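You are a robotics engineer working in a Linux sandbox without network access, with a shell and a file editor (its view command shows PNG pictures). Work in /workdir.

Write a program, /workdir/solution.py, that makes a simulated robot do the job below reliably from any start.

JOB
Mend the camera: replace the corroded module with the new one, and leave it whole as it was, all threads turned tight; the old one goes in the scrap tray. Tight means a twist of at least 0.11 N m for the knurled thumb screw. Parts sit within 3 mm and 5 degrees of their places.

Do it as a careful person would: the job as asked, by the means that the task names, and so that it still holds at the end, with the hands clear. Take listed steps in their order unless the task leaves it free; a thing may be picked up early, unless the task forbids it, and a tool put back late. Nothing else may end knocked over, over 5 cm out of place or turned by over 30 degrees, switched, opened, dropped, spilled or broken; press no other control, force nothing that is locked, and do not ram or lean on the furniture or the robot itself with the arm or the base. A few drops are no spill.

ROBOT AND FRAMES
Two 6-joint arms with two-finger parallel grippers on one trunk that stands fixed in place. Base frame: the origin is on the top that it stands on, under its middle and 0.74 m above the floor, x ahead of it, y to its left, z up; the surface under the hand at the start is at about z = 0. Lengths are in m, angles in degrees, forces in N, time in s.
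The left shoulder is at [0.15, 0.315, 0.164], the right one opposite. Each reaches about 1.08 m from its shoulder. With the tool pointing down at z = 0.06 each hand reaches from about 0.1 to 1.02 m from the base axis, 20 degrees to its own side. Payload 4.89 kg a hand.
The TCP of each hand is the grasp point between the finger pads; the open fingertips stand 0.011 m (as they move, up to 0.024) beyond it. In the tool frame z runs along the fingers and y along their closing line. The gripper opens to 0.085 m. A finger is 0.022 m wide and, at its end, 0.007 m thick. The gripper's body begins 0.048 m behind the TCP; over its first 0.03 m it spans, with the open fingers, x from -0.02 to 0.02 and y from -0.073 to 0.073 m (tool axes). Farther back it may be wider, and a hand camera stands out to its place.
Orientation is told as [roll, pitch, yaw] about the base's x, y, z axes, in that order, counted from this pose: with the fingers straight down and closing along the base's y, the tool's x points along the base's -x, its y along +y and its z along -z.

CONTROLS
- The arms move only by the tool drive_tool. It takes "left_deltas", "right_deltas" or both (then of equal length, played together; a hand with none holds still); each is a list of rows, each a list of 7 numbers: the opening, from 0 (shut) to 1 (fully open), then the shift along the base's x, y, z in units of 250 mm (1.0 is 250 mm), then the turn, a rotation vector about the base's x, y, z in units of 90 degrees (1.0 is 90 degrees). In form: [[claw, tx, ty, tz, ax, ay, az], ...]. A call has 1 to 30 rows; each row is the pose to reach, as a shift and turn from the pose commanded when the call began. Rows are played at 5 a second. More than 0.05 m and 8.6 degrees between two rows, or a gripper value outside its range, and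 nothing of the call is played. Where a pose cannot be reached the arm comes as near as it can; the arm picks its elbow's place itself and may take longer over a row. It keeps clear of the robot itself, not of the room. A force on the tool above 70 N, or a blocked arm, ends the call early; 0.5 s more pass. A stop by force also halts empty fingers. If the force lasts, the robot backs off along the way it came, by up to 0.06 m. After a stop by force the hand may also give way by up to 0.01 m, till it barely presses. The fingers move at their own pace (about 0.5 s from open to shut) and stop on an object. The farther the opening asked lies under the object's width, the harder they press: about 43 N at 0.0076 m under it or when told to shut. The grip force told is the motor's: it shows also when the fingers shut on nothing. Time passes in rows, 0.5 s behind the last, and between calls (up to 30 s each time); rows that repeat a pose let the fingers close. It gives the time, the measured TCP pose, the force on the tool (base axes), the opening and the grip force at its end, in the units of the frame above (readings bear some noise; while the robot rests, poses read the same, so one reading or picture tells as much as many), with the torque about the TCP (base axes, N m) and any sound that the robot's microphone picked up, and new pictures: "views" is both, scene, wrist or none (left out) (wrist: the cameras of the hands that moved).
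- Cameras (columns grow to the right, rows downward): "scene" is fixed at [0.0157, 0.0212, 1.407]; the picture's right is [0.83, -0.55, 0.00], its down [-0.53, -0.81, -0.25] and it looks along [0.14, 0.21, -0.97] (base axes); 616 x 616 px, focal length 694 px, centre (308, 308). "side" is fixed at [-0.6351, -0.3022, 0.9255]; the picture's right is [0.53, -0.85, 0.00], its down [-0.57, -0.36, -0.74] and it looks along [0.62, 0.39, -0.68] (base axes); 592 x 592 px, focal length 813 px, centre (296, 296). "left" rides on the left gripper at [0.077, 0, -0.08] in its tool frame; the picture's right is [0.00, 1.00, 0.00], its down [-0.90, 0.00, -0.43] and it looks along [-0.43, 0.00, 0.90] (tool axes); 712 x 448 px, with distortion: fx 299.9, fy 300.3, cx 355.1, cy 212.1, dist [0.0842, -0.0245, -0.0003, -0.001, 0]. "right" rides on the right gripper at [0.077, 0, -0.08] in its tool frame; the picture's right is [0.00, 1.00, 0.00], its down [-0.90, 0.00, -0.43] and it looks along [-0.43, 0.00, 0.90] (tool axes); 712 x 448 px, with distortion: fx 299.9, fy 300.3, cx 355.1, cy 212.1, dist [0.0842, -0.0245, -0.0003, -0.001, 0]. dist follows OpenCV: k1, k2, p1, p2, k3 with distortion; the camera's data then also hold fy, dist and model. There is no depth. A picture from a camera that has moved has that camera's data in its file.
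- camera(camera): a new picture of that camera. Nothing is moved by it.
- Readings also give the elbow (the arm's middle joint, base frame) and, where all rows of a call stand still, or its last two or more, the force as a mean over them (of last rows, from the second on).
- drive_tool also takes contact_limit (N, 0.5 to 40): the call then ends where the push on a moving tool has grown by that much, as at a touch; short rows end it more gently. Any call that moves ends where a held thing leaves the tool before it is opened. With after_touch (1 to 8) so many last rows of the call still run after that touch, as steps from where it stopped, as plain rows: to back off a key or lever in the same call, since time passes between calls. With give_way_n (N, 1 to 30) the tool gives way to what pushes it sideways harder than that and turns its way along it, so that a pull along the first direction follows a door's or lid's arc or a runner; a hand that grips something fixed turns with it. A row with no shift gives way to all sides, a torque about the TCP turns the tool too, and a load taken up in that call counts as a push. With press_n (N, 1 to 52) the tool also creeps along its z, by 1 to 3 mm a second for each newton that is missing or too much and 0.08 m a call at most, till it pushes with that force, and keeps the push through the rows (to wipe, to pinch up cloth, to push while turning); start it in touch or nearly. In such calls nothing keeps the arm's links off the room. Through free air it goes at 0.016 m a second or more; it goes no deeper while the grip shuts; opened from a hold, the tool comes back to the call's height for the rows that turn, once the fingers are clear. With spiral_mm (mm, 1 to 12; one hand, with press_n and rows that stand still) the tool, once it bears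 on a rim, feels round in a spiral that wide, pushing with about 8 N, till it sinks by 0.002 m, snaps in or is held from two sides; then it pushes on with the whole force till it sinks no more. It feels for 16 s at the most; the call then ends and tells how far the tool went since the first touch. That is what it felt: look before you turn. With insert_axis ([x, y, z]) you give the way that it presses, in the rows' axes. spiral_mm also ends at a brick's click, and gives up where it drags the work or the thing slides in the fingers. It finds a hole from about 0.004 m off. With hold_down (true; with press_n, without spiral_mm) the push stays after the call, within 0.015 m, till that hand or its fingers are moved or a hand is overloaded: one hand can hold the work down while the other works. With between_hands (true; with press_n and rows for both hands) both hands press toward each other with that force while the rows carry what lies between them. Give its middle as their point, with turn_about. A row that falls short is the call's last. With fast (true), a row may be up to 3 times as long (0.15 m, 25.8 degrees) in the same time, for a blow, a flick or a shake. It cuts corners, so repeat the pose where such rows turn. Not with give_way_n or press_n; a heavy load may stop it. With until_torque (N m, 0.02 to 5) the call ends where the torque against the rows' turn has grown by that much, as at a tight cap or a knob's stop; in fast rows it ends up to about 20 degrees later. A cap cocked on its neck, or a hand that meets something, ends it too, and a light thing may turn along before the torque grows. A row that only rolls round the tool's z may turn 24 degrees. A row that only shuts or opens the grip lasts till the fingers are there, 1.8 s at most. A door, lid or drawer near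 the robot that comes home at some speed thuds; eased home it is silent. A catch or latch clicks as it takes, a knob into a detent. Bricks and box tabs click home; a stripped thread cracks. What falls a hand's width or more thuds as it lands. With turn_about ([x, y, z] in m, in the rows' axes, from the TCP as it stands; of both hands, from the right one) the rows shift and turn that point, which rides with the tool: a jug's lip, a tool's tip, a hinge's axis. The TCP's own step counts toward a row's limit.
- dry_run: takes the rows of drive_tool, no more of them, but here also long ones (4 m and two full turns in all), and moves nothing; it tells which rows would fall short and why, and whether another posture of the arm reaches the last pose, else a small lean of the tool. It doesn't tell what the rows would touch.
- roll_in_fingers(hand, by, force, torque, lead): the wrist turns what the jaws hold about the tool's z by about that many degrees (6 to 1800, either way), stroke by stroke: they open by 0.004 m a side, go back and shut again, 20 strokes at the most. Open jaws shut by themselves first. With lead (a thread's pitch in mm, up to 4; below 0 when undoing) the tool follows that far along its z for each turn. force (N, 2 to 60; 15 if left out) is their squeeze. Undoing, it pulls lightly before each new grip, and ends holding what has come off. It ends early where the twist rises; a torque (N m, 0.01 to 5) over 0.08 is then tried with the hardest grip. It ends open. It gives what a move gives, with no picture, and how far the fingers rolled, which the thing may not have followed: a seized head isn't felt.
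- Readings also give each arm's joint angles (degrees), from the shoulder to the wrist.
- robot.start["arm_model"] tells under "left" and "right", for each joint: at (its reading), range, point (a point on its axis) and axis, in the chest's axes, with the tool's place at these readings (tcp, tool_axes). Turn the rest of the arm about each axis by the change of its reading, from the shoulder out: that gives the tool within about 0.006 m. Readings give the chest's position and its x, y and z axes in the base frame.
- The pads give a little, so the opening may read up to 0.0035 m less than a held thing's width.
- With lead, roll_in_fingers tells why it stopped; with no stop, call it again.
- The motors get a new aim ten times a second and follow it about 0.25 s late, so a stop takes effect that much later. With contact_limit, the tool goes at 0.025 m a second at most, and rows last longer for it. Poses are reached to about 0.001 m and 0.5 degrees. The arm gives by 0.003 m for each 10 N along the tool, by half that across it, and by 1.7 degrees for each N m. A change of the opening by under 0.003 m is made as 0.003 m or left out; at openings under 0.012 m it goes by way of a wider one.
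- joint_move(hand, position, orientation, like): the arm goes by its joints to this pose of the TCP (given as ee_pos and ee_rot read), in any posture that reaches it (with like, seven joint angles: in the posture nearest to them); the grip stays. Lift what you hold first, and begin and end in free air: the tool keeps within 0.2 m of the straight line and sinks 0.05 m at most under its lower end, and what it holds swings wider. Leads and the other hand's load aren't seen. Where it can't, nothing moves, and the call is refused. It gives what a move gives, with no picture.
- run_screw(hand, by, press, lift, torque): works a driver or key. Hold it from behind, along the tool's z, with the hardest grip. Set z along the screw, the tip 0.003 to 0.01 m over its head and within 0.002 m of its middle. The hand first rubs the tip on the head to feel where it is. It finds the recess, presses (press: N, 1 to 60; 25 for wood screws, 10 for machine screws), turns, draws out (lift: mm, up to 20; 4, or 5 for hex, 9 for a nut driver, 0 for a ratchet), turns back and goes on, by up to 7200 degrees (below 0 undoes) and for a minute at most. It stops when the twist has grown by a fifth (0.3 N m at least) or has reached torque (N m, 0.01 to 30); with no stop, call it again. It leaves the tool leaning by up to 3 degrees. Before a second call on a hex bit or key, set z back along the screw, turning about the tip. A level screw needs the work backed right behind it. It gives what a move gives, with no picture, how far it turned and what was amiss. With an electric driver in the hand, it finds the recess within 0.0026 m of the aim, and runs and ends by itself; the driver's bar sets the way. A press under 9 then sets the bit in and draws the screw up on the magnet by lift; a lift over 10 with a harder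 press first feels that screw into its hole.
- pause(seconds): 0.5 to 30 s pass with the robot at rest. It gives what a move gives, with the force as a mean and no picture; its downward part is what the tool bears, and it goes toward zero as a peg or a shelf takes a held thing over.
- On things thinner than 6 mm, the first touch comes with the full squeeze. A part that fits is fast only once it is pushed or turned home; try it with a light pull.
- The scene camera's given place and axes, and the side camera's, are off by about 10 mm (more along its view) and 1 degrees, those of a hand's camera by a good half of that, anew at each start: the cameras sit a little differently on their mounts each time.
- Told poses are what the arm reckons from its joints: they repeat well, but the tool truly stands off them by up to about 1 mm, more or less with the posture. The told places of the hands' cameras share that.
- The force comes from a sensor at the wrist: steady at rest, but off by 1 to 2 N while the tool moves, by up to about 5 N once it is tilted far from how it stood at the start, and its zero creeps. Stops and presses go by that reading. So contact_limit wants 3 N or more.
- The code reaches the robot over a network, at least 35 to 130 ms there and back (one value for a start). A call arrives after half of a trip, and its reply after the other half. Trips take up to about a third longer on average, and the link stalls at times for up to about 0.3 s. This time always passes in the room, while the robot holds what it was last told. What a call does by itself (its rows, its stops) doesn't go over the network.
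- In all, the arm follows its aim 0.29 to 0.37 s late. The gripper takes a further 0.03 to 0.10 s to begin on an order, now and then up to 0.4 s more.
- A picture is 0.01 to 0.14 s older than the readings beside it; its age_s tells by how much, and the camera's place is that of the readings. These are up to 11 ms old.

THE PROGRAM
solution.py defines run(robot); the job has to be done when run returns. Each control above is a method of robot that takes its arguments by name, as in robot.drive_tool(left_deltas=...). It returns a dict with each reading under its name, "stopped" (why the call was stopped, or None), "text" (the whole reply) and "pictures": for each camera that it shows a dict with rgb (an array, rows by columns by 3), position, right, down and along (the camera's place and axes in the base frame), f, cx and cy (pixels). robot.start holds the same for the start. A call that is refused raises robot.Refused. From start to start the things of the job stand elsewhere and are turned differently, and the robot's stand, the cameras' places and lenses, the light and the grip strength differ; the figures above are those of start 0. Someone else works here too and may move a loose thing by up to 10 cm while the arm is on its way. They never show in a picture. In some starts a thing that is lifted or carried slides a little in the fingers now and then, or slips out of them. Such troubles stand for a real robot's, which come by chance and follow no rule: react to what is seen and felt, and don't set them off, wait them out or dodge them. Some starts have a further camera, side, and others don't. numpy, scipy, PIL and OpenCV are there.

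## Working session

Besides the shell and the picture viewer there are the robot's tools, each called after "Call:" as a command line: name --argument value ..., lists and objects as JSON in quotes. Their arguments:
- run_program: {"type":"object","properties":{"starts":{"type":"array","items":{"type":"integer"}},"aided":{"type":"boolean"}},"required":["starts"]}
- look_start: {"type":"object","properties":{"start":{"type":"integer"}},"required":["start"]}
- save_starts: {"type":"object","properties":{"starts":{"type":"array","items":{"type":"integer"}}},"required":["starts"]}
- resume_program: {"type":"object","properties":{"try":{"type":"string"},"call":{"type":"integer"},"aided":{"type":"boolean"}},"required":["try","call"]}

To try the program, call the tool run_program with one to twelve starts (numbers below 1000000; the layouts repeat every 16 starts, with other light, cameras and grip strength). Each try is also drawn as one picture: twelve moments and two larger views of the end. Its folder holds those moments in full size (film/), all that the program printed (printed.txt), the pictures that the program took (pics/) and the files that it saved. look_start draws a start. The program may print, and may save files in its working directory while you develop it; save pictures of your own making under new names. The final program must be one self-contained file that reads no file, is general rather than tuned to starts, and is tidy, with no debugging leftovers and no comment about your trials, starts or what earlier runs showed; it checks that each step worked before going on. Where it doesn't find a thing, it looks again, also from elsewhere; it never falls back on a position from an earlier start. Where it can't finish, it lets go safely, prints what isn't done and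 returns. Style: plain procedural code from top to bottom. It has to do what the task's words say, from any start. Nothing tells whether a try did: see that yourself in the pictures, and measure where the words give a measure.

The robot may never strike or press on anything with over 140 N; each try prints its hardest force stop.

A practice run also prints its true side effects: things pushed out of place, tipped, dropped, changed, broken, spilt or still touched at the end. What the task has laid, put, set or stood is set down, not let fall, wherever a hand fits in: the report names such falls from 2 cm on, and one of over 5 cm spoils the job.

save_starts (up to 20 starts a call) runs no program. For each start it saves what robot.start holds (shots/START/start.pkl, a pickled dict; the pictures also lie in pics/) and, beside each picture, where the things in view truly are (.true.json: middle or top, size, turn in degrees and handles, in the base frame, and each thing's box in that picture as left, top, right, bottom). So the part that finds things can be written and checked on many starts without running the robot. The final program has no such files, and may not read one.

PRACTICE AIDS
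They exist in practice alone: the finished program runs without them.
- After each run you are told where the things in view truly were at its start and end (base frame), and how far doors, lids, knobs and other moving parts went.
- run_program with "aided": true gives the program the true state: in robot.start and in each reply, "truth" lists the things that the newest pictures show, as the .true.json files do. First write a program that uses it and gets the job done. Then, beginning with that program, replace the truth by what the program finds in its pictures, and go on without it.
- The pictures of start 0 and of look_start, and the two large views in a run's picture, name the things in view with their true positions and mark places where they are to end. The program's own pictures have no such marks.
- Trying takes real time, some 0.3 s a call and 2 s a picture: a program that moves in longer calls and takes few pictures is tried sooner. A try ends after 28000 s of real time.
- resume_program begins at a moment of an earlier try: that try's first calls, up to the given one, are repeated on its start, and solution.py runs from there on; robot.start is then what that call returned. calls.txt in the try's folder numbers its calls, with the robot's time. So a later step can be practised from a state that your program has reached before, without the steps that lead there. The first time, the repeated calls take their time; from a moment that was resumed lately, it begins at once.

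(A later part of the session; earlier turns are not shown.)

```bash
cd /workdir; cat dev/harness.py dev/drops.py dev/mk.sh dev/log.sh dev/res.py dev/h.py dev/ed.py dev/mocks.sh; ls bak runs
```

```text
# ======== practice harness (never part of the final file)
import pickle as _pk, time as _tm, traceback as _tb
_DROPS = {}
_H = SimpleNamespace(held=None, when=None, drops=0, step_drops=0, n=0, truth={}, calls=0, log=open('log.txt', 'w'))
import builtins as _b
def print(*a, **k):
    _b.print(*a, file=_H.log, flush=True)
    if a and isinstance(a[0], str) and a[0].startswith(('Mishap', 'Stopped', 'Thumb', 'The camera', 'Looking')): _b.print(*a)
def _fmt(T):
    return '%s z(%s) y%.1f' % (np.round(T[:3, 3] * 1000, 1), np.round(T[:3, 2], 3), yaw_of(T))
class _Proxy:
    def __init__(s, r): s.r = r; s.start = r.start; s.Refused = r.Refused
    def camera(s, camera):
        r = s.r.camera(camera=camera); _H.n += 1; _H.calls += 1
        _H.truth = {}
        for t in r.get('truth') or []: _H.truth.setdefault(t['name'], t)
        st = {k: v for k, v in vars(S).items() if k not in ('robot', 'first_views', 'reply', 'held')}
        st['held'] = dict(vars(S.held)) if S.held else None
        st['reply'] = {k: v for k, v in S.reply.items() if k not in ('pictures', 'truth')}
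        who = [f.name for f in _tb.extract_stack() if f.name not in ('wrap', '<lambda>')][-6:-2]
        _pk.dump(dict(pic=r['pictures'][camera], cam=camera, S=st, truth=r.get('truth'), who=who), open('v%03d.pkl' % _H.n, 'wb'))
        print('  c%d pic v%03d' % (_H.calls, _H.n), camera, who[-2:])
        return r
    def drive_tool(s, **k):
        h = S.hand; names = [f.name for f in _tb.extract_stack()]
        if S.held is not None and S.held is not _H.held:
            _H.held = S.held; _H.when = _H.rng.choice(['lift', 'go', 'lower'], p=[.35, .4, .25]) if _H.rng.random() < _DROPS.get(S.held.name, 0) and _H.drops < _DROPS.get('most', 4) and _H.step_drops < 1 else None
        stage = 'lift' if names[-5:-3] == ['pick', 'straight'] else 'go' if 'carry_to' in names else 'lower' if 'lower' in names else None
        if S.held is not None and _H.when and stage == _H.when:
            rows = k[h + '_deltas']; at = int(_H.rng.integers(max(len(rows) - 1, 1))); grip = rows[0][0]; _H.when = None; _H.drops += 1; _H.step_drops += 1
            k[h + '_deltas'] = [list(x) if i < at else [min((S.held.width + 0.007) / OPEN, 1)] + list(x[1:]) for i, x in enumerate(rows[:at + 2])]
            s.r.drive_tool(**k); _H.calls += 1
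            r = s.r.drive_tool(**{h + '_deltas': [[grip, 0, 0, 0, 0, 0, 0]] * 2}); r = dict(r); r['stopped'] = 'emulated'
            _b.print('  DROP', S.held.name, stage); print('  DROP', S.held.name, stage, at, len(rows), 'board xyz', np.round((inv(S.things['board']) @ pose(r[h + '_ee_pos']))[:3, 3] * 1000))
        else: r = s.r.drive_tool(**k)
        _H.calls += 1
        std = ('t:', 'left_', 'right_', 'chest', 'left joints', 'right joints', 'stops so far')
        ex = [l.split('; the commanded')[0][:230] for l in r['text'].split('\n') if not l.startswith(std)]
        who = [f.name for f in _tb.extract_stack() if f.name not in ('play', 'follow', 'drive_tool', 'wrap')][-3:]
        print('   c%d %.0f %s' % (_H.calls, r['t'], h[0]), '>'.join(who), len(k[h + '_deltas']), r[h + '_ee_pos'], r[h + '_ee_rot'], 'F', r[h + '_force'], 'Tz', r[h + '_torque'][2], 'w', r[h + '_gripper_width'], ' | '.join(ex))
        return r
_NAMES = {'cover': ('dome cover', 0.0275), 'shroud': ('lens shroud', 0.018), 'ring': ('infrared lamp ring', 0.005), 'old module': ('corroded module', 0), 'new module': ('new module', 0), 'tray': ('scrap', 0.004), 'leaflet': ('leaflet', 0.133)}
def _err(name, T):
    t = _H.truth.get(_NAMES[name][0])
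    if not t: return 'no truth'
    return 'err %s truth %s yaw %s tilt %s' % (np.round((apply(T, (0, 0, _NAMES[name][1])) - t.get('centre', t.get('top'))) * 1000, 1), t.get('centre'), t['yaw'], t.get('tilt'))
def _watch(name, after):
    f = globals()[name]
    def wrap(*a, **k):
        t = _tm.process_time(); r = f(*a, **k); after(r, a, _tm.process_time() - t); return r
    globals()[name] = wrap
_watch('fitted', lambda r, a, t: print('  FIT', a[0], 'like %.2f' % r[0], _fmt(r[1]), 'moved', np.round(difference(a[2], r[1])[0] * 1000, 1), np.round(difference(a[2], r[1])[1], 1), _err(a[0], r[1])))
_watch('refine', lambda r, a, t: len(a) > 4 and a[4] and print('  CAL', len(a[0]), 'share %.2f' % r[1], _fmt(r[0]), [np.round(x * k, 2) for x, k in zip(difference(np.eye(4), S.mount.get(S.hand, np.eye(4))), (1000, 1))], _err('cover', r[0] @ pose((0, 0, .034))), '%.1fs' % t))
_watch('survey_table', lambda r, a, t: print('  TABLE', '%.1fs' % t, *['\n     %s %s %s' % (n, _fmt(S.things[n]), _err(n, S.things[n])) for n in ('leaflet', 'tray', 'new module') if n in S.things]))
_watch('plan', lambda r, a, t: print('  PLAN', a, r[0], 'lean', r[1].lean, 'w', r[1].width, r[3], 'board xy', np.round((inv(S.things['board']) @ r[2])[:3, 3] * 1000), '%.1fs' % t))
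_watch('locate', lambda r, a, t: print('  LOCATE none') if r[1] is None else print('  LOCATE', a[0], 'sure %.2f' % r[0], _fmt(r[1]), 'tilt %.0f' % np.degrees(np.arccos(np.clip(r[1][2, 2], -1, 1))), 'board', np.round((inv(S.things['board']) @ r[1])[:3, 3] * 1000), _err(a[0], r[1]), '%.1fs' % t))
_check_hold = check_hold
def check_hold(view, finely):
    before = held_pose(); _check_hold(view, finely); d = difference(before, held_pose())
    print('  HOLD', S.held.name, finely, np.round(d[0] * 1000, 1), np.round(d[1], 1), 'was', _err(S.held.name, before).split(' truth')[0], 'now', _err(S.held.name, held_pose()), 'own yaw %.1f' % yaw_of(held_pose()))
_watch('ease_in', lambda r, a, t: print('  EASED %.1f' % (r * 1000)))
_watch('press_cover', lambda r, a, t: print('  PRESSED %.1f' % (1000 * apply(measured(S.hand), (0, 0, fingertips(opening())))[2] - 42)))
_watch('route', lambda r, a, t: t > 1 and print('  ROUTE', len(r), '%.1fs' % t))
_watch('feel_screw', lambda r, a, t: print('  FELT', _fmt(S.things['board'])))
_watch('swing_round', lambda r, a, t: print('  SWING', r[0], len(r[1])))
_run, _attempt, _job, _begin = run, attempt, job, begin
_H.step = 0
def attempt(action, *a):
    r = _attempt(action, *a); _H.step += 1; _H.step_drops = 0
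    st = {k: v for k, v in vars(S).items() if k not in ('robot', 'first_views', 'reply')}
    _pk.dump((st, _H.step, _H.calls, _H.n), open('s%02d.pkl' % _H.step, 'wb')); print('  STEP', _H.step, 'call', _H.calls)
    return r
def job():
    return _job()[_H.step:]
def begin(robot):
    if '_RESUME' not in globals(): return _begin(robot)
    import base64, zlib
    st, _H.step, _H.calls, _H.n = min((_pk.loads(zlib.decompress(base64.b64decode(x))) for x in _RESUME), key=lambda e: sum(norm(e[0]['aim'][h][:3, 3] - robot.start[h + '_ee_pos']) for h in SIDES))
    robot.start.setdefault('pictures', {})
    vars(S).update(_DEFAULTS); vars(S).update(st); S.robot, S.reply = robot, robot.start
_DEFAULTS = {'bad_grips': []}
def run(robot):
    _H.rng = np.random.default_rng(int(robot.start['pictures']['scene']['rgb'].sum()) if robot.start.get('pictures') else 1)
    _run(_Proxy(robot))
_DROPS = {'cover': 0.3, 'shroud': 0.4, 'ring': 0.4, 'old module': 0.5, 'new module': 0.35, 'most': 5}
#!/bin/bash
cd /workdir/dev; cat p1.py p2.py p3.py "$@" > ../solution.py; python3 -m py_compile ../solution.py && wc -l ../solution.py
#!/bin/bash
# log.sh RUN FROMSTEP TOSTEP : compact log between steps
awk -v a="$2" -v b="$3" '/STEP/{s=$2} (s+0>=a && s+0<b)' /workdir/runs/$1/log.txt | sed -E 's/ head pan,tilt: \[[^]]*\]( \|)?//; s/stopped in row ([0-9]+) \((left|right) hand\): the force on the tool changed.*/TOUCH r\1/; s/; the commanded pose.*//; s/attempt>//; s/shift_by>straight/shift/; s/, /,/g; s/the (left|right) tool went since the first touch/went/; s/ \((left|right) hand\)//' | cut -c1-${4:-210}
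"""res.py RUN:STEP ... [extra.py]: build solution.py that goes on after that step; prints the calls to resume at"""
import sys, zlib, base64, pickle, os
L = []
for a in [a for a in sys.argv[1:] if ':' in a]:
    run, step = a.split(':'); raw = open('/workdir/runs/%s/s%02d.pkl' % (run, int(step)), 'rb').read()
    L.append(base64.b64encode(zlib.compress(raw)).decode()); print(run, 'resume at call', pickle.loads(raw)[2])
open('/workdir/dev/_resume.py', 'w').write('_RESUME = %r\n' % L)
os.system('/workdir/dev/mk.sh harness.py _resume.py ' + ' '.join(a for a in sys.argv[1:] if ':' not in a))
"""offline helpers: load a saved picture + state"""
import sys, pickle, glob, time, json
exec(open('/workdir/dev/p1.py').read() + open('/workdir/dev/p2.py').read() + open('/workdir/dev/p3.py').read())
np.set_printoptions(precision=3, suppress=True, linewidth=200)
def load(run, n):
    d = pickle.load(open(glob.glob('/workdir/runs/%s/**/v%03d.pkl' % (run, n), recursive=True)[0], 'rb'))
    for k in list(vars(S)): delattr(S, k)
    for k, v in d['S'].items(): setattr(S, k, v)
    S.held = SimpleNamespace(**S.held) if S.held else None; S.caution = getattr(S, 'caution', 0); S.bad_grips = getattr(S, 'bad_grips', [])
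    d['view'] = view_of(d['pic'], d['cam'])
    d['T'] = {}
    for t in d['truth'] or []: d['T'].setdefault(t['name'], t)
    return d
PAL = np.array([(60,90,140),(200,150,80),(255,255,255),(40,40,40),(150,150,150),(0,200,0),(255,0,0),(160,80,0),(255,0,255),(0,0,0)], np.uint8)
def outline(view, items, scale=1, box=None):
    im = np.clip(view.rgb, 0, 255).astype(np.uint8)
    x0, y0, x1, y1 = box or (0, 0, im.shape[1], im.shape[0])
    im = cv2.resize(np.ascontiguousarray(im[y0:y1, x0:x1]), None, fx=scale, fy=scale, interpolation=cv2.INTER_CUBIC)
    for solids, T, col in items:
        for s in solids:
            P = apply(inv(eye(view)) @ T, s.points)
            if P[:, 2].min() < 0.01: continue
            h = cv2.convexHull(pixels(view, P).astype(np.float32))[:, 0]
            cv2.polylines(im, [np.round(((h - (x0, y0) + 0.5) * scale - 0.5) * 16).astype(np.int32)], True, col, 1, cv2.LINE_AA, 4)
    return im
def box_round(view, p, r):
    c = pixels(view, apply(inv(eye(view)), np.array([p], float)))[0].astype(int)
    H, W = view.blank.shape
    x0, y0 = int(np.clip(c[0] - r, 0, W - 2 * r)), int(np.clip(c[1] - r, 0, H - 2 * r))
    return x0, y0, x0 + 2 * r, y0 + 2 * r
def classes(view, box, scale, names=('table', 'metal', 'dark', 'green')):
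    x0, y0, x1, y1 = box
    s = {n: view.suits[COLOURS.index(n)][y0:y1, x0:x1].astype(np.float32)[..., None] for n in COLOURS[:-2]}
    im = s['table'] * (0, 0, 160) + s['metal'] * (110, 110, 0) + s['dark'] * (140, 0, 0) + s['green'] * (0, 255, 0) + s['rust'] * (0, 90, 90)
    return cv2.resize(np.clip(im, 0, 255).astype(np.uint8), None, fx=scale, fy=scale, interpolation=cv2.INTER_NEAREST)
def sheet(ims, cols, out='/tmp/o.png'):
    h, w = max(i.shape[0] for i in ims), max(i.shape[1] for i in ims)
    big = np.zeros((h * ((len(ims) + cols - 1) // cols), w * cols, 3), np.uint8)
    for k, i in enumerate(ims): big[k // cols * h:k // cols * h + i.shape[0], k % cols * w:k % cols * w + i.shape[1]] = i
    cv2.imwrite(out, big[..., ::-1])
_load, _CAL = load, {}
def recal(run, verbose=False):
    """the mount of the near hand's camera, fitted anew with the present models"""
    if run not in _CAL:
        views = []
        for n in range(1, 12):
            d = _load(run, n)
            if 'survey_board' not in d['who']: break
            views.append(d['view']); t = d['T'].get('dome cover') or t
        _load(run, len(views) + 1); S.things = {k: v for k, v in S.things.items()}; old = S.things['board']
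        names, solids = assembly(); backs = [backdrop(v, names) for v in views]
        T, share = refine(backs, solids, old, FLAT, [old] * len(backs))
        _CAL[run] = dict(S.mount)
        if verbose:
            felt = pickle.load(open('/workdir/runs/%s/s05.pkl' % run, 'rb'))[0]['boards'][views[0].camera]
            print(run, len(views), 'share %.2f' % share, 'old-felt', np.round((old - felt)[:2, 3] * 1000, 1), 'new-felt', np.round((T - felt)[:2, 3] * 1000, 1), '%.2f' % difference(felt, T)[1][2], 'truth-felt', np.round((t['centre'] - felt[:3, 3])[:2] * 1000, 1))
    return _CAL[run]
def load(run, n):
    m = recal(run) if run < '020' else None; d = _load(run, n)
    if m and S.mount: S.mount = dict(m)
    return d
def sub(f,a,b,n=1):
    f='/workdir/dev/'+f; s=open(f).read(); assert s.count(a)>=1,(f,a); open(f,'w').write(s.replace(a,b) if n==0 else s.replace(a,b,n))
def block(f,start,end,new):
    f='/workdir/dev/'+f; s=open(f).read(); i=s.index(start); j=s.index(end,i) if end else len(s); open(f,'w').write(s[:i]+new+s[j:])
#!/bin/bash
export OMP_NUM_THREADS=1; cd /workdir
(timeout 570 python3 dev/mock.py 0 1 2 3 4 5 6 7 "$@" > /tmp/m1.txt 2>&1 &  timeout 570 python3 dev/mock.py 8 9 10 11 12 13 14 15 "$@" > /tmp/m2.txt 2>&1; wait); cat /tmp/m1.txt /tmp/m2.txt | sed 's/Not done.*//; s/Mishap: /M:/g; s/np.float64//g' | cut -c1-${W:-260}
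bak:
p1.py
p1_020.py
p2.py
p2_020.py
p3.py
p3_020.py

runs:
002_start1
003_start1
004_start1
005_start1
006_start1
007_start0
007_start15
007_start2
007_start8
008_start15
009_start1
010_start1
011_start1
012_start1
013_start1
013_start5
014_start5
015_start1
015_start5
016_start1
016_start5
017_start1
018_start1
019_start0
019_start1
019_start14
019_start2
019_start5
019_start9
020_start16
020_start17
020_start19
020_start20
020_start22
020_start23
020_start24
020_start26
020_start27
020_start28
020_start29
020_start31
021_start32
021_start33
021_start34
021_start35
021_start36
021_start37
021_start39
021_start41
021_start42
021_start43
021_start45
021_start47
```

```bash
cd /workdir; cp dev/p1.py bak/p1_021.py; cp dev/p2.py bak/p2_021.py; cp dev/p3.py bak/p3_021.py; for s in 35 36 42; do echo == $s; grep -n -B8 "slipped" runs/021_start$s/log.txt | sed -E 's/ head pan,tilt: \[[^]]*\]( \|)?//; s/stopped in row ([0-9]+) \((left|right) hand\): the force on the tool changed.*/TOUCH r\1/; s/, /,/g' | cut -c1-250; done
```

```text
== 35
207-   c151 347 r shift_part>pick>straight 9 [0.198,-0.4092,0.0276] [0.1,45.1,-8.6] F [1.1,-0.4,0.9] Tz -0.01 w 0.0531 
208-   c152 349 r shift_part>pick>set_fingers 3 [0.1981,-0.4092,0.0277] [0.1,45.1,-8.6] F [1.0,-0.5,1.1] Tz -0.03 w 0.0421 
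209-   c153 351 r pick>shift_by>straight 8 [0.1979,-0.409,0.0414] [0.1,45.1,-8.6] F [1.0,-1.0,0.1] Tz -0.08 w 0.0421 
210-   c154 353 r shift_part>pick>straight 5 [0.1979,-0.4087,0.1099] [0.1,45.1,-8.6] F [1.0,-0.8,0.5] Tz -0.07 w 0.0421 
211-   c155 355 r shift_part>carry_to>go 10 [0.3937,-0.5544,0.1093] [-0.1,44.7,-7.3] F [0.7,-0.4,0.0] Tz -0.03 w 0.0421 
212-  c156 pic v021 right ['bring','shift_part']
213-  HOLD new module False [0. 0. 0.] [0. 0. 0.] was err [ 1.4  0.1 -0.5] now err [ 1.4  0.1 -0.5] truth [0.38,-0.553,0.097] yaw 147.0 tilt 90 own yaw -20.6
214-   c157 358 r lower>shift_by>straight 14 [0.3934,-0.5542,0.0546] [0.0,44.9,-7.3] F [1.1,-0.7,1.1] Tz -0.02 w 0.0331 stopped in row 12 (right hand): the held thing left the tool
215:Mishap: the new module slipped out of the fingers
== 36
204-  c152 pic v020 right ['attempt','bring']
205-  FIT new module like 0.80 [ 355.6 -219.5   15. ] z([-0.408  0.913  0.   ]) y114.1 moved [-0.3 -0.4  0. ] [ 0.  -0.  -0.7] err [-0.4  1.5  0. ] truth [0.356,-0.221,0.015] yaw 115.0 tilt 90
206-   c153 369 r shift_part>pick>straight 3 [0.3403,-0.1856,0.0516] [-0.1,-30.0,-65.9] F [-0.8,0.8,1.1] Tz 0.02 w 0.0236 
207-   c154 372 r shift_part>pick>straight 9 [0.3449,-0.1952,0.0332] [0.0,-30.0,-65.9] F [0.2,0.4,1.0] Tz -0.03 w 0.0236 
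208-   c155 373 r shift_part>pick>set_fingers 3 [0.3449,-0.1951,0.0331] [0.0,-30.0,-65.9] F [0.0,0.7,1.1] Tz -0.01 w 0.0136 
209-   c156 375 r pick>shift_by>straight 8 [0.3446,-0.1952,0.0462] [0.0,-30.0,-65.9] F [-0.1,0.2,0.4] Tz -0.02 w 0.0136 
210-   c157 377 r shift_part>pick>straight 5 [0.3445,-0.1953,0.1149] [0.0,-30.0,-65.9] F [-0.3,0.8,0.8] Tz -0.03 w 0.0136 
211-   c158 379 r shift_part>carry_to>go 18 [0.3414,-0.1798,0.1292] [-1.0,-20.2,-32.9] F [0.2,0.7,0.9] Tz -0.04 w 0.0032 stopped in row 7 (right hand): the held thing left the tool
212:Mishap: the new module slipped out of the fingers
== 42
223-   c165 375 r attempt>bring>go 1 [0.3201,-0.4939,0.0776] [-0.2,-34.9,-117.2] F [-1.0,-0.8,1.4] Tz 0.09 w 0.0413 
224-  c166 pic v024 right ['attempt','bring']
225-  FIT new module like 0.92 [ 297.2 -536.9   15. ] z([0.464 0.886 0.   ]) y62.3 moved [-1.6 -2.7  0. ] [-0.   0.  -0.6] err [-0.8 -0.9 -0. ] truth [0.298,-0.536,0.015] yaw 62.0 tilt 90
226-   c167 377 r shift_part>pick>straight 3 [0.3082,-0.5149,0.0462] [0.3,-35.1,-118.0] F [-0.6,-0.6,1.5] Tz 0.05 w 0.0413 
227-   c168 379 r shift_part>pick>straight 9 [0.3027,-0.5266,0.0281] [0.3,-35.1,-118.0] F [-0.4,-0.2,1.5] Tz 0.06 w 0.0413 
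228-   c169 381 r shift_part>pick>set_fingers 3 [0.3028,-0.5266,0.0282] [0.2,-35.2,-118.0] F [-0.7,-0.4,1.1] Tz 0.08 w 0.03 
229-   c170 383 r pick>shift_by>straight 9 [0.3026,-0.5267,0.0424] [0.2,-35.1,-118.0] F [-0.6,-0.9,0.3] Tz 0.04 w 0.03 
230-   c171 384 r shift_part>pick>straight 5 [0.3022,-0.5263,0.1102] [-0.1,-34.9,-117.6] F [-0.7,-1.1,0.9] Tz 0.05 w 0.0209 stopped in row 5 (right hand): the held thing left the tool
231:Mishap: the new module slipped out of the fingers
--
271-  c204 pic v038 right ['attempt','bring']
272-  FIT new module like 0.90 [ 405.9 -676.8   15. ] z([ 0.274 -0.962  0.   ]) y15.9 moved [-0.8  1.1  0. ] [-0.   0.   1.3] err [-1.1  1.2  0. ] truth [0.407,-0.678,0.015] yaw 14.0 tilt 90
273-   c205 458 r shift_part>pick>straight 3 [0.414,-0.7056,0.0426] [0.0,-44.8,105.7] F [2.1,2.0,-2.3] Tz 0.26 w 0.0413 
274-   c206 461 r shift_part>pick>straight 9 [0.4097,-0.69,0.0272] [0.0,-44.8,105.7] F [2.0,1.3,-2.8] Tz 0.24 w 0.0413 
275-   c207 462 r shift_part>pick>set_fingers 3 [0.4097,-0.6901,0.0273] [0.0,-44.9,105.6] F [2.3,1.1,-2.3] Tz 0.26 w 0.03 
276-   c208 464 r pick>shift_by>straight 8 [0.4099,-0.6899,0.0406] [0.0,-44.9,105.7] F [1.7,1.8,-3.6] Tz 0.23 w 0.03 
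277-   c209 466 r shift_part>pick>straight 5 [0.41,-0.69,0.1089] [0.0,-44.9,105.7] F [2.4,1.9,-3.9] Tz 0.27 w 0.03 
278-   c210 467 r shift_part>carry_to>go 25 [0.4075,-0.6868,0.0747] [13.7,-30.5,100.2] F [1.0,1.7,-1.9] Tz 0.17 w 0.0209 stopped in row 3 (right hand): the held thing left the tool
279:Mishap: the new module slipped out of the fingers
```

```bash
cd /workdir; for d in runs/019* runs/020* runs/021*; do f=$d/log.txt; [ -f $f ] || f=$d/printed.txt; n=$(grep -c "left the tool" $f); [ $n -gt 0 ] && { echo "== $d"; grep -A1 "left the tool" $f | cut -c1-140; }; done; sed -n 1,200p runs/021_start35/printed.txt | head -30; ls runs/021_start35 | head -20
```

```text
== runs/019_start1
   c99 255 r bring>pick>straight 3 [0.2243, -0.2698, 0.1128] [-0.1, -0.1, 150.1] F [0.2, 0.5, -0.6] Tz -0.02 w 0.0476 stopped in row 3 (righ
Mishap: the cover slipped out of the fingers
== runs/019_start14
   c178 407 r bring>pick>straight 5 [0.3229, -0.5071, 0.1184] [0.2, 7.0, -4.6] F [-1.0, 0.5, -1.2] Tz 0.01 w 0.0215 stopped in row 5 (right 
Mishap: the new module slipped out of the fingers
== runs/019_start2
   c133 333 l bring>pick>straight 3 [0.1181, 0.1997, 0.1129] [0.0, -0.1, 104.9] F [0.1, -0.3, -1.1] Tz 0.01 w 0.0489 head pan, tilt: [17.5, 
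Mishap: the cover slipped out of the fingers
== runs/019_start5
   c165 383 r lower>shift_by>straight 15 [0.2605, -0.586, 0.065] [0.0, -40.1, 59.8] F [-1.6, -0.6, 0.0] Tz -0.12 w 0.0212 stopped in row 12 
Mishap: the new module slipped out of the fingers
== runs/020_start27
   c208 475 l shift_part>pick>straight 5 [-0.0778, 0.1559, 0.1089] [17.2, -29.0, -57.5] F [0.4, 0.4, 0.9] Tz -0.05 w 0.0044 stopped in row 4
Mishap: the new module slipped out of the fingers
== runs/021_start35
   c157 358 r lower>shift_by>straight 14 [0.3934, -0.5542, 0.0546] [0.0, 44.9, -7.3] F [1.1, -0.7, 1.1] Tz -0.02 w 0.0331 stopped in row 12 
Mishap: the new module slipped out of the fingers
== runs/021_start36
   c158 379 r shift_part>carry_to>go 18 [0.3414, -0.1798, 0.1292] [-1.0, -20.2, -32.9] F [0.2, 0.7, 0.9] Tz -0.04 w 0.0032 stopped in row 7 
Mishap: the new module slipped out of the fingers
== runs/021_start42
   c171 384 r shift_part>pick>straight 5 [0.3022, -0.5263, 0.1102] [-0.1, -34.9, -117.6] F [-0.7, -1.1, 0.9] Tz 0.05 w 0.0209 stopped in row
Mishap: the new module slipped out of the fingers
--
   c210 467 r shift_part>carry_to>go 25 [0.4075, -0.6868, 0.0747] [13.7, -30.5, 100.2] F [1.0, 1.7, -1.9] Tz 0.17 w 0.0209 stopped in row 3 
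Mishap: the new module slipped out of the fingers
Mishap: the new module slipped out of the fingers
Mishap: a thumb screw does not get tight
Thumb screw tightened to 0.17 N m.
Thumb screw tightened to 0.19 N m.
The camera is mended.
calls.txt
film
film.png
log.txt
pics
printed.txt
s01.pkl
s02.pkl
s03.pkl
s04.pkl
s05.pkl
s06.pkl
s07.pkl
s08.pkl
s09.pkl
s10.pkl
s11.pkl
s12.pkl
s13.pkl
s14.pkl
```

```bash
cd /workdir; dev/log.sh 021_start35 13 15 190 | tail -70
```

```text
   c398 764 r tighten_screw>reach_screw>straight 3 [0.2685,-0.3138,0.0949] [0.3,0.0,-156.0] F [0.0,0.4,0.1] Tz 0.02 w 0.0283 
   c399 766 r tighten_screw>reach_screw>straight 8 [0.2684,-0.314,0.0699] [0.3,0.0,-156.0] F [0.2,0.4,0.8] Tz 0.01 w 0.0283 
   c400 770 r tighten_screw>roll 15 [0.2686,-0.3137,0.0697] [0.2,-0.1,132.1] F [0.1,0.3,0.3] Tz 0.02 w 0.0283 
   c401 772 r tighten_screw>roll 15 [0.2688,-0.3136,0.0697] [0.1,0.2,81.1] F [-0.1,0.5,0.8] Tz -0.06 w 0.0163 stopped in row 6: the torque grew by the amount asked
   c402 774 r tighten_screw>roll 3 [0.2688,-0.3136,0.0696] [0.1,0.2,80.8] F [0.0,0.3,-0.2] Tz 0.01 w 0.0271 
   c403 775 r tighten_screw>set_fingers 3 [0.2688,-0.3136,0.0696] [0.1,0.2,80.8] F [0.1,0.6,-0.2] Tz 0.02 w 0.0271 
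   c404 776 r tighten_screw>set_fingers 3 [0.2688,-0.3136,0.0696] [0.1,0.2,80.8] F [0.3,0.5,-0.2] Tz 0.01 w 0.0271 
   c405 778 r tighten_screw>set_fingers 3 [0.2688,-0.3136,0.0696] [0.1,0.2,80.8] F [-0.1,0.4,-0.2] Tz 0.02 w 0.0271 
   c406 779 r tighten_screw>roll 3 [0.2688,-0.3137,0.0697] [0.1,0.2,76.2] F [0.4,0.2,0.9] Tz 0.1 w 0.0163 
   c407 780 r tighten_screw>roll 3 [0.2688,-0.3137,0.0697] [0.1,0.2,71.4] F [-1.2,0.4,1.3] Tz 0.16 w 0.0163 
   c408 782 r tighten_screw>roll 3 [0.2688,-0.3137,0.0697] [0.1,0.2,69.4] F [-0.1,0.0,0.8] Tz 0.11 w 0.0163 
   c409 783 r tighten_screw>roll 3 [0.2688,-0.3137,0.0697] [0.0,0.2,64.4] F [-0.3,0.0,0.3] Tz 0.18 w 0.0163 
   c410 784 r tighten_screw>roll 3 [0.2688,-0.3137,0.0697] [0.0,0.2,62.5] F [-0.7,0.3,1.2] Tz 0.19 w 0.0163 
   c411 785 r tighten_screw>roll 3 [0.2689,-0.3137,0.0696] [0.0,0.2,60.5] F [0.5,-0.7,-0.2] Tz 0.09 w 0.0163 
   c412 786 r tighten_screw>roll 3 [0.2689,-0.3136,0.0696] [0.1,0.2,55.3] F [0.3,0.3,0.3] Tz 0.15 w 0.0163 
   c413 788 r tighten_screw>roll 3 [0.2692,-0.3134,0.0695] [0.1,0.2,53.4] F [-0.1,0.3,-0.2] Tz 0.25 w 0.0168 
   c414 789 r tighten_screw>roll 3 [0.2692,-0.3134,0.0695] [0.0,0.2,51.5] F [0.4,-0.1,0.0] Tz 0.19 w 0.0168 
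Thumb screw tightened to 0.17 N m.
   c415 791 r tighten_screw>leave_screw>set_fingers 3 [0.2692,-0.3134,0.0695] [0.1,0.2,50.9] F [-0.1,0.0,0.0] Tz 0.03 w 0.0271 
   c416 792 r leave_screw>shift 4 [0.2688,-0.3134,0.1248] [0.1,0.2,50.9] F [0.1,0.2,-0.6] Tz 0.01 w 0.0271 
  STEP 14 call 416
Done: tighten a thumb screw
  SWING right 14
  SWING right 14
   c417 794 r tighten_screw>reach_screw>go 6 [0.1809,-0.2263,0.1292] [0.1,-0.2,72.1] F [0.1,0.3,0.0] Tz 0.03 w 0.0271 
   c418 795 r tighten_screw>reach_screw>straight 3 [0.1808,-0.2264,0.0987] [0.1,-0.1,72.1] F [-0.1,0.3,0.2] Tz 0.02 w 0.0271 
   c419 798 r tighten_screw>reach_screw>straight 8 [0.1812,-0.2261,0.0737] [0.1,-0.2,72.1] F [-0.5,0.4,0.5] Tz 0.03 w 0.0271 
   c420 800 r tighten_screw>roll 8 [0.1812,-0.226,0.0734] [0.0,0.0,-167.7] F [0.0,0.3,0.2] Tz 0.02 w 0.0271 
   c421 803 r tighten_screw>roll 9 [0.1808,-0.2263,0.0732] [0.0,0.3,35.9] F [-0.6,0.6,-0.1] Tz 0.04 w 0.0163 
   c422 806 r tighten_screw>roll 9 [0.1807,-0.2263,0.0736] [0.2,0.2,-167.8] F [-0.2,0.3,-0.2] Tz 0.01 w 0.0271 
   c423 809 r tighten_screw>roll 9 [0.1811,-0.2261,0.0735] [0.2,0.0,35.6] F [-0.9,-1.0,3.3] Tz 0.03 w 0.0163 
   c424 811 r tighten_screw>roll 9 [0.181,-0.226,0.0732] [0.0,0.1,-167.7] F [0.2,0.5,-0.1] Tz 0.01 w 0.0271 
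   c425 814 r tighten_screw>roll 9 [0.181,-0.226,0.0728] [0.0,0.2,35.7] F [-1.4,-0.3,2.7] Tz 0.05 w 0.0168 
   c426 817 r tighten_screw>roll 9 [0.1809,-0.2259,0.0723] [0.2,0.1,-168.0] F [-0.2,0.3,0.0] Tz 0.01 w 0.0276 
   c427 820 r tighten_screw>roll 9 [0.1812,-0.2259,0.0724] [0.2,0.1,36.1] F [0.3,0.1,0.6] Tz 0.03 w 0.0168 
   c428 823 r tighten_screw>roll 9 [0.1809,-0.2259,0.0719] [-0.1,-0.1,-168.0] F [-0.4,0.2,0.0] Tz 0.02 w 0.0276 
   c429 826 r tighten_screw>roll 9 [0.181,-0.226,0.0721] [-0.1,0.0,35.8] F [-0.8,-0.1,3.5] Tz 0.04 w 0.0168 
   c430 829 r tighten_screw>roll 9 [0.1809,-0.2258,0.0721] [0.1,-0.1,-167.7] F [0.3,0.9,-0.2] Tz 0.02 w 0.0276 
   c431 832 r tighten_screw>roll 9 [0.181,-0.226,0.0718] [0.0,0.2,35.9] F [-1.3,-0.2,2.8] Tz 0.04 w 0.0163 
   c432 835 r tighten_screw>roll 9 [0.1808,-0.226,0.0714] [0.2,0.0,-168.0] F [-0.5,0.6,-0.5] Tz 0.04 w 0.0271 
   c433 838 r tighten_screw>roll 9 [0.181,-0.2261,0.0718] [0.2,0.2,36.0] F [-0.7,-1.0,2.8] Tz 0.04 w 0.0168 
   c434 840 r tighten_screw>roll 9 [0.1807,-0.226,0.0714] [0.0,0.1,-167.8] F [-0.7,0.6,0.1] Tz 0.03 w 0.0271 
   c435 843 r tighten_screw>roll 9 [0.1813,-0.2261,0.0712] [0.1,0.2,36.2] F [-0.5,0.0,0.7] Tz 0.03 w 0.0168 
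   c436 846 r tighten_screw>roll 9 [0.1813,-0.226,0.0709] [0.2,0.1,-167.9] F [-0.6,1.0,-0.2] Tz 0.03 w 0.0276 
   c437 849 r tighten_screw>roll 9 [0.1808,-0.2262,0.0707] [0.0,0.2,35.8] F [-0.8,0.8,0.1] Tz 0.03 w 0.0168 
   c438 851 r tighten_screw>roll 9 [0.1807,-0.2262,0.071] [0.2,0.1,-168.0] F [0.0,0.2,0.1] Tz 0.02 w 0.0276 
   c439 855 r tighten_screw>roll 9 [0.181,-0.2261,0.0708] [0.0,0.2,35.8] F [-1.0,-0.6,3.7] Tz 0.01 w 0.0168 
   c440 858 r tighten_screw>roll 9 [0.1811,-0.226,0.0703] [0.2,0.0,-167.6] F [-0.4,0.6,-0.2] Tz 0.04 w 0.0276 
   c441 861 r tighten_screw>roll 9 [0.1809,-0.2262,0.07] [0.0,0.2,36.0] F [0.8,0.8,0.5] Tz 0.01 w 0.0163 
   c442 864 r tighten_screw>roll 9 [0.1809,-0.2262,0.07] [0.2,0.1,-167.7] F [-0.2,0.5,0.6] Tz 0.02 w 0.0271 
   c443 866 r tighten_screw>roll 9 [0.181,-0.2261,0.0698] [-0.1,0.2,36.2] F [-0.5,0.4,1.0] Tz 0.03 w 0.0168 
   c444 869 r tighten_screw>roll 9 [0.1809,-0.226,0.0704] [0.0,0.1,-168.0] F [-0.1,0.5,0.0] Tz 0.02 w 0.0271 
   c445 873 r tighten_screw>roll 9 [0.181,-0.2262,0.0702] [0.1,0.2,35.8] F [-0.9,-1.0,3.1] Tz 0.03 w 0.0168 
   c446 875 r tighten_screw>roll 9 [0.1811,-0.2261,0.0695] [0.1,0.1,-167.6] F [-0.4,0.0,0.5] Tz 0.01 w 0.0276 
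   c447 878 r tighten_screw>roll 9 [0.181,-0.2263,0.0694] [0.1,0.2,60.7] F [-0.8,0.0,0.8] Tz -0.05 w 0.0168 stopped in row 9: the torque grew by the amount asked
   c448 881 r tighten_screw>roll 7 [0.1811,-0.2262,0.0692] [0.2,0.1,166.2] F [-0.5,0.3,0.3] Tz 0.03 w 0.0276 
   c449 882 r tighten_screw>set_fingers 3 [0.1811,-0.2262,0.0692] [0.2,0.1,166.0] F [-0.5,0.4,-0.1] Tz 0.03 w 0.0276 
   c450 883 r tighten_screw>set_fingers 3 [0.1811,-0.2262,0.0692] [0.2,0.1,166.0] F [-0.5,0.0,0.3] Tz 0.02 w 0.0276 
   c451 885 r tighten_screw>set_fingers 3 [0.1811,-0.2262,0.0692] [0.2,0.1,166.0] F [-0.5,0.2,0.2] Tz 0.02 w 0.0276 
   c452 886 r tighten_screw>roll 3 [0.181,-0.2261,0.0696] [0.2,0.1,161.2] F [0.5,0.6,0.8] Tz 0.06 w 0.0163 
   c453 887 r tighten_screw>roll 3 [0.181,-0.2261,0.0696] [0.1,0.1,156.4] F [-0.5,-0.2,1.0] Tz 0.09 w 0.0163 
   c454 889 r tighten_screw>roll 3 [0.1811,-0.2261,0.0696] [0.2,0.1,151.3] F [-0.3,0.0,0.9] Tz 0.08 w 0.0163 
   c455 890 r tighten_screw>roll 3 [0.1811,-0.2261,0.0696] [0.2,0.1,146.4] F [-0.6,-0.1,0.9] Tz 0.16 w 0.0163 
   c456 891 r tighten_screw>roll 3 [0.1811,-0.2261,0.0696] [0.2,0.0,144.4] F [0.4,1.0,0.4] Tz 0.11 w 0.0163 
   c457 892 r tighten_screw>roll 3 [0.181,-0.2261,0.0696] [0.1,0.1,139.5] F [0.3,0.2,0.4] Tz 0.19 w 0.0168 
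   c458 894 r tighten_screw>roll 3 [0.181,-0.226,0.0696] [0.1,0.1,137.4] F [0.0,0.3,0.5] Tz 0.22 w 0.0168 
   c459 895 r tighten_screw>roll 3 [0.181,-0.226,0.0696] [0.1,0.1,135.4] F [-0.1,0.6,0.9] Tz 0.21 w 0.0168 
Thumb screw tightened to 0.19 N m.
   c460 896 r tighten_screw>leave_screw>set_fingers 3 [0.181,-0.226,0.0696] [0.1,0.1,134.9] F [-0.6,0.5,0.3] Tz 0.02 w 0.0271 
   c461 898 r leave_screw>shift 4 [0.1808,-0.2258,0.1247] [0.1,0.1,134.9] F [-0.1,0.7,-0.3] Tz 0.01 w 0.0271 
```

```bash
cd /workdir; dev/log.sh 021_start35 13 14 170 | grep -n "" | sed -n '18,100p' | sed -E 's/tighten_screw>//; s/\[0\.[0-9]+,-?0\.[0-9]+,(0\.[0-9]+)\] \[[^,]*,[^,]*,/\1 [/' | awk 'NR<12 || NR%1==0' | cut -c1-120 | head -80; grep -B8 -A3 "cover slipped" runs/019_start1/printed.txt runs/019_start1/log.txt 2>/dev/null | cut -c1-220
```

```text
18:   c277 601 r roll 15 0.071 [133.3] F [0.0,0.3,0.9] Tz 0.0 w 0.0271 
19:   c278 605 r roll 15 0.0704 [-108.6] F [-0.4,0.3,1.1] Tz 0.0 w 0.0168 stopped in row 15: the torque grew by the amou
20:   c279 607 r roll 6 0.0705 [-25.7] F [0.2,0.7,0.4] Tz 0.02 w 0.0276 
21:   c280 609 r set_fingers 3 0.0711 [-25.9] F [0.5,0.5,0.2] Tz 0.01 w 0.0276 
22:   c281 610 r set_fingers 3 0.0711 [-25.9] F [0.2,0.5,0.5] Tz 0.01 w 0.0276 
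23:   c282 611 r set_fingers 3 0.0711 [-25.9] F [0.6,0.5,0.5] Tz 0.01 w 0.0276 
24:   c283 613 r roll 3 0.0712 [-31.0] F [0.0,0.1,0.6] Tz 0.03 w 0.0168 
25:   c284 614 r roll 3 0.0712 [-36.1] F [0.3,0.2,0.5] Tz 0.02 w 0.0168 
26:   c285 615 r roll 3 0.0712 [-40.9] F [0.0,0.2,0.0] Tz 0.02 w 0.0168 
27:   c286 616 r roll 3 0.0712 [-45.9] F [0.2,0.6,-0.2] Tz 0.02 w 0.0168 
28:   c287 618 r roll 3 0.0711 [-51.0] F [0.1,0.5,0.3] Tz 0.01 w 0.0168 
29:   c288 619 r roll 3 0.0711 [-56.0] F [0.1,0.4,0.1] Tz 0.03 w 0.0168 
30:   c289 620 r roll 3 0.0711 [-61.1] F [0.6,0.2,0.3] Tz 0.03 w 0.0168 
31:   c290 622 r roll 3 0.0711 [-66.0] F [0.1,0.6,0.5] Tz 0.01 w 0.0168 
32:   c291 623 r roll 3 0.0711 [-71.0] F [0.6,0.1,0.2] Tz 0.01 w 0.0168 
33:   c292 624 r roll 3 0.0711 [-75.9] F [0.3,0.4,0.4] Tz 0.02 w 0.0168 
34:   c293 625 r roll 3 0.0711 [-80.8] F [0.1,0.6,0.9] Tz 0.02 w 0.0168 
35:   c294 627 r roll 3 0.0711 [-85.9] F [0.3,0.3,0.5] Tz 0.0 w 0.0168 
36:   c295 628 r roll 3 0.0711 [-91.1] F [0.2,0.6,0.6] Tz 0.04 w 0.0168 
37:   c296 629 r roll 3 0.0711 [-95.9] F [0.6,0.1,0.2] Tz 0.02 w 0.0168 
38:   c297 630 r roll 3 0.071 [-101.0] F [0.2,-0.3,0.5] Tz 0.02 w 0.0168 
39:   c298 632 r roll 3 0.071 [-106.0] F [0.1,0.8,0.6] Tz 0.02 w 0.0168 
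40:   c299 633 r roll 3 0.071 [-111.0] F [0.2,0.1,0.2] Tz 0.01 w 0.0168 
41:   c300 634 r roll 3 0.071 [-115.9] F [0.5,0.0,0.6] Tz 0.01 w 0.0168 
42:   c301 636 r roll 3 0.071 [-121.0] F [0.3,0.4,0.5] Tz 0.02 w 0.0168 
43:   c302 637 r roll 3 0.071 [-126.0] F [0.2,0.3,0.2] Tz 0.02 w 0.0168 
44:   c303 638 r roll 3 0.071 [-131.0] F [0.3,0.4,0.3] Tz 0.02 w 0.0168 
45:   c304 639 r roll 3 0.071 [-135.9] F [0.4,0.3,0.4] Tz 0.0 w 0.0168 
46:   c305 641 r roll 3 0.071 [-140.9] F [0.6,0.4,0.3] Tz 0.02 w 0.0168 
47:   c306 642 r roll 3 0.071 [-145.9] F [0.0,0.4,0.1] Tz 0.02 w 0.0168 
48:   c307 643 r roll 3 0.071 [-150.9] F [0.4,0.7,0.0] Tz 0.02 w 0.0168 
49:   c308 646 r roll 8 0.0706 [-25.8] F [0.4,0.4,0.0] Tz 0.0 w 0.0276 
50:   c309 647 r set_fingers 3 0.0706 [-26.0] F [0.6,0.4,0.0] Tz 0.01 w 0.0276 
51:   c310 648 r set_fingers 3 0.0706 [-26.0] F [0.3,0.5,0.0] Tz 0.01 w 0.0276 
52:   c311 649 r set_fingers 3 0.0706 [-26.0] F [0.7,0.4,0.1] Tz 0.02 w 0.0276 
53:   c312 651 r roll 3 0.0707 [-31.1] F [0.6,0.3,1.2] Tz 0.03 w 0.0168 
54:   c313 652 r roll 3 0.0707 [-35.9] F [0.4,0.3,0.5] Tz 0.02 w 0.0168 
55:   c314 653 r roll 3 0.0706 [-41.0] F [0.1,0.5,0.0] Tz 0.02 w 0.0168 
56:   c315 655 r roll 3 0.0706 [-46.1] F [0.1,0.3,0.4] Tz 0.02 w 0.0168 
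57:   c316 656 r roll 3 0.0706 [-51.0] F [0.5,0.4,0.7] Tz 0.02 w 0.0168 
58:   c317 657 r roll 3 0.0706 [-55.8] F [0.1,0.9,0.2] Tz 0.02 w 0.0168 
59:   c318 658 r roll 3 0.0706 [-60.9] F [0.1,0.6,0.3] Tz 0.04 w 0.0168 
60:   c319 660 r roll 3 0.0706 [-65.9] F [0.3,0.3,0.0] Tz 0.02 w 0.0168 
61:   c320 661 r roll 3 0.0706 [-71.1] F [0.1,0.1,-0.3] Tz 0.03 w 0.0168 
62:   c321 662 r roll 3 0.0706 [-75.9] F [-0.1,1.2,0.5] Tz 0.03 w 0.0168 
63:   c322 664 r roll 3 0.0706 [-81.0] F [0.4,0.7,-0.3] Tz 0.02 w 0.0168 
64:   c323 665 r roll 3 0.0706 [-86.0] F [0.4,0.7,0.5] Tz 0.02 w 0.0168 
65:   c324 666 r roll 3 0.0705 [-91.1] F [0.2,0.4,0.6] Tz 0.04 w 0.0168 
66:   c325 667 r roll 3 0.0705 [-96.0] F [0.0,0.4,-0.5] Tz 0.03 w 0.0168 
67:   c326 669 r roll 3 0.0705 [-101.1] F [-0.3,0.5,-0.2] Tz 0.01 w 0.0168 
68:   c327 670 r roll 3 0.0705 [-105.9] F [0.1,0.6,0.2] Tz 0.03 w 0.0168 
69:   c328 671 r roll 3 0.0705 [-111.0] F [0.0,0.7,0.4] Tz 0.02 w 0.0168 
70:   c329 672 r roll 3 0.0705 [-116.0] F [0.3,0.8,0.3] Tz 0.03 w 0.0168 
71:   c330 674 r roll 3 0.0705 [-121.0] F [0.2,0.6,0.3] Tz 0.02 w 0.0168 
72:   c331 675 r roll 3 0.0705 [-125.9] F [0.1,0.8,0.0] Tz 0.03 w 0.0168 
73:   c332 676 r roll 3 0.0705 [-130.8] F [0.4,0.5,0.7] Tz 0.02 w 0.0168 
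74:   c333 678 r roll 3 0.0705 [-135.8] F [-0.2,0.6,-0.1] Tz 0.01 w 0.0168 
75:   c334 679 r roll 3 0.0704 [-141.1] F [0.9,-0.2,0.3] Tz 0.02 w 0.0168 
76:   c335 680 r roll 3 0.0704 [-145.9] F [0.1,0.4,0.4] Tz 0.03 w 0.0168 
77:   c336 681 r roll 3 0.0704 [-150.9] F [0.5,0.3,0.2] Tz 0.02 w 0.0168 
78:   c337 684 r roll 8 0.0708 [-26.0] F [-0.1,0.8,0.6] Tz 0.01 w 0.0276 
79:   c338 685 r set_fingers 3 0.0708 [-26.2] F [0.0,0.7,0.6] Tz 0.01 w 0.0276 
80:   c339 686 r set_fingers 3 0.0708 [-26.2] F [-0.2,0.8,0.6] Tz 0.01 w 0.0276 
81:   c340 688 r set_fingers 3 0.0708 [-26.2] F [0.1,0.8,0.6] Tz 0.0 w 0.0276 
82:   c341 689 r roll 3 0.0708 [-31.2] F [0.5,0.0,0.4] Tz 0.02 w 0.0168 
83:   c342 690 r roll 3 0.0708 [-36.0] F [0.1,0.3,0.3] Tz 0.02 w 0.0168 
84:   c343 692 r roll 3 0.0708 [-41.0] F [0.2,0.4,0.3] Tz 0.01 w 0.0168 
85:   c344 693 r roll 3 0.0708 [-46.0] F [0.0,0.5,0.6] Tz 0.02 w 0.0168 
86:   c345 694 r roll 3 0.0707 [-50.9] F [0.2,0.1,0.2] Tz 0.03 w 0.0168 
87:   c346 696 r roll 3 0.0707 [-55.8] F [0.4,-0.1,0.2] Tz 0.03 w 0.0168 
88:   c347 697 r roll 3 0.0707 [-60.9] F [0.7,0.1,0.3] Tz 0.04 w 0.0168 
89:   c348 698 r roll 3 0.0707 [-65.9] F [-0.2,0.4,0.1] Tz 0.02 w 0.0168 
90:   c349 699 r roll 3 0.0707 [-71.0] F [-0.4,0.6,0.5] Tz 0.02 w 0.0168 
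91:   c350 701 r roll 3 0.0707 [-75.9] F [-0.6,0.4,0.0] Tz 0.03 w 0.0168 
92:   c351 702 r roll 3 0.0707 [-81.0] F [-0.4,0.4,-0.3] Tz 0.03 w 0.0168 
93:   c352 703 r roll 3 0.0707 [-86.0] F [0.1,0.6,0.3] Tz 0.02 w 0.0168 
94:   c353 704 r roll 3 0.0707 [-91.1] F [0.0,0.2,0.0] Tz 0.03 w 0.0168 
95:   c354 706 r roll 3 0.0707 [-96.0] F [-0.2,0.8,0.2] Tz 0.03 w 0.0168 
96:   c355 707 r roll 3 0.0706 [-101.0] F [-0.2,0.4,0.2] Tz 0.02 w 0.0168 
97:   c356 708 r roll 3 0.0706 [-105.9] F [-0.1,0.7,-0.1] Tz 0.03 w 0.0168 
runs/019_start1/printed.txt:Mishap: the cover slipped out of the fingers
runs/019_start1/printed.txt-Mishap: there is no room to move the cover
runs/019_start1/printed.txt-Mishap: the cover could not be made out
runs/019_start1/printed.txt-Mishap: the cover could not be made out
--
runs/019_start1/log.txt-Done: undo a thumb screw
runs/019_start1/log.txt-  PLAN ('cover', 'table') right lean 0 w 0.058 table board xy [-92. 114.   0.] 0.3s
runs/019_start1/log.txt-   c94 246 r attempt>bring>go 5 [0.2245, -0.2697, 0.1244] [0.1, 0.3, 150.1] F [0.2, 0.1, 0.0] Tz 0.01 w 0.0741 
runs/019_start1/log.txt-   c95 248 r bring>pick>straight 3 [0.2247, -0.2697, 0.0866] [0.2, -0.2, 150.1] F [-0.3, 0.5, 0.3] Tz 0.02 w 0.0741 
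runs/019_start1/log.txt-   c96 250 r bring>pick>straight 9 [0.2246, -0.2695, 0.0645] [0.2, -0.2, 150.1] F [-0.3, 0.6, 0.6] Tz 0.0 w 0.0741 
runs/019_start1/log.txt-   c97 252 r bring>pick>set_fingers 3 [0.2246, -0.2697, 0.0648] [0.0, -0.1, 150.1] F [-0.1, 0.7, 0.6] Tz 0.02 w 0.0559 
runs/019_start1/log.txt-   c98 254 r pick>shift_by>straight 8 [0.2245, -0.27, 0.0789] [-0.1, -0.1, 150.1] F [0.2, 0.6, -2.2] Tz -0.03 w 0.0559 
runs/019_start1/log.txt-   c99 255 r bring>pick>straight 3 [0.2243, -0.2698, 0.1128] [-0.1, -0.1, 150.1] F [0.2, 0.5, -0.6] Tz -0.02 w 0.0476 stopped in row 3 (right hand): the held thing left the tool
runs/019_start1/log.txt:Mishap: the cover slipped out of the fingers
runs/019_start1/log.txt-   c100 257 r attempt>recover>set_fingers 3 [0.2243, -0.2698, 0.1128] [-0.1, -0.1, 150.1] F [-0.1, 0.3, -0.5] Tz -0.02 w 0.0556 
runs/019_start1/log.txt-   c101 258 r recover>shift_by>straight 2 [0.2242, -0.2697, 0.1249] [-0.1, -0.1, 150.1] F [0.2, 0.6, -0.2] Tz 0.01 w 0.0556 
runs/019_start1/log.txt-  c102 pic v010 scene ['look_again', 'search']
```

```bash
cd /workdir; grep -l "left the tool" runs/*/printed.txt runs/*/log.txt runs/*/calls.txt 2>/dev/null; for r in 015_start1 016_start1 017_start1 018_start1 019_start2; do echo == $r; f=runs/$r/log.txt; [ -f $f ] || f=runs/$r/printed.txt; grep -n -m3 -A7 "PLAN ('cover'" $f | cut -c1-170 | head -12; done; tail -5 runs/019_start1/calls.txt
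```

```text
runs/009_start1/printed.txt
runs/019_start1/log.txt
runs/019_start14/log.txt
runs/019_start2/log.txt
runs/019_start5/log.txt
runs/020_start27/log.txt
runs/021_start35/log.txt
runs/021_start36/log.txt
runs/021_start42/log.txt
== 015_start1
== 016_start1
126:  PLAN ('cover', 'table') right lean 0 w 0.058 table board xy [-93. 114.   0.] 0.2s
127-   c96 250 r attempt>bring>go 5 [0.2246, -0.2709, 0.1238] [-0.4, 0.1, 150.0] F [0.2, 0.3, -0.2] Tz 0.0 w 0.0741 
128-   c97 252 r pick>settle>straight 3 [0.2245, -0.2704, 0.0872] [0.3, -0.1, 150.0] F [-0.1, 0.0, 0.8] Tz 0.01 w 0.0741 
129-   c98 253 r pick>settle>straight 2 [0.2246, -0.2703, 0.0861] [0.2, -0.1, 150.0] F [0.1, 0.4, 0.6] Tz 0.02 w 0.0741 
130-   c99 254 r pick>settle>straight 2 [0.2248, -0.2695, 0.0861] [-0.3, 0.3, 150.0] F [0.1, 0.1, 0.5] Tz 0.03 w 0.0741 
131-   c100 256 r pick>shift_by>straight 9 [0.2248, -0.2699, 0.065] [-0.3, 0.3, 150.0] F [0.0, 0.7, 0.3] Tz 0.02 w 0.0741 
132-   c101 258 r bring>pick>set_fingers 3 [0.2248, -0.2698, 0.0651] [-0.3, 0.3, 150.0] F [-1.1, 0.7, 1.4] Tz -0.02 w 0.0559 
133-   c102 260 r pick>shift_by>straight 8 [0.2246, -0.2699, 0.0786] [-0.3, 0.3, 150.0] F [0.1, 0.3, -2.4] Tz -0.01 w 0.0559 
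--
151:  PLAN ('cover', 'table') right lean 0 w 0.058 table board xy [-192.  100.    0.] 0.2s
152-   c117 288 r attempt>bring>go 6 [0.161, -0.0637, 0.0908] [-0.1, -0.4, -165.2] F [-0.2, 0.3, 0.4] Tz 0.01 w 0.0744 
153-  c118 pic v012 right ['attempt', 'bring']
== 017_start1
== 018_start1
== 019_start2
160:  PLAN ('cover', 'table') left lean 0 w 0.058 table board xy [300. 240.   0.] 0.5s
161-   c128 324 l attempt>bring>go 3 [0.1182, 0.1999, 0.1249] [-0.3, 0.2, 104.9] F [-0.7, -0.9, -0.3] Tz 0.02 w 0.0745 head pan, tilt: [17.5, 68.8]
162-   c129 325 l bring>pick>straight 3 [0.1186, 0.2004, 0.0863] [0.2, 0.1, 104.9] F [0.1, -0.4, 0.0] Tz 0.02 w 0.0745 head pan, tilt: [17.5, 68.8]
163-   c130 327 l bring>pick>straight 9 [0.1188, 0.2001, 0.0648] [0.2, 0.2, 104.9] F [0.0, -0.6, 0.3] Tz 0.02 w 0.0745 head pan, tilt: [17.5, 68.8]
164-   c131 329 l bring>pick>set_fingers 3 [0.1189, 0.2001, 0.0649] [0.2, 0.2, 104.9] F [0.6, -0.3, 3.2] Tz 0.05 w 0.0559 head pan, tilt: [17.5, 68.8]
165-   c132 332 l pick>shift_by>straight 8 [0.1182, 0.1999, 0.0789] [0.2, 0.2, 104.9] F [0.6, 0.1, -1.6] Tz 0.01 w 0.0559 head pan, tilt: [17.5, 68.8]
166-   c133 333 l bring>pick>straight 3 [0.1181, 0.1997, 0.1129] [0.0, -0.1, 104.9] F [0.1, -0.3, -1.1] Tz 0.01 w 0.0489 head pan, tilt: [17.5, 68.8] | stopped in row 3 (
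167-Mishap: the cover slipped out of the fingers
344 726.1 s drive_tool
345 727.9 s drive_tool
346 728.0 s camera
347 729.4 s drive_tool
348 730.6 s drive_tool
```

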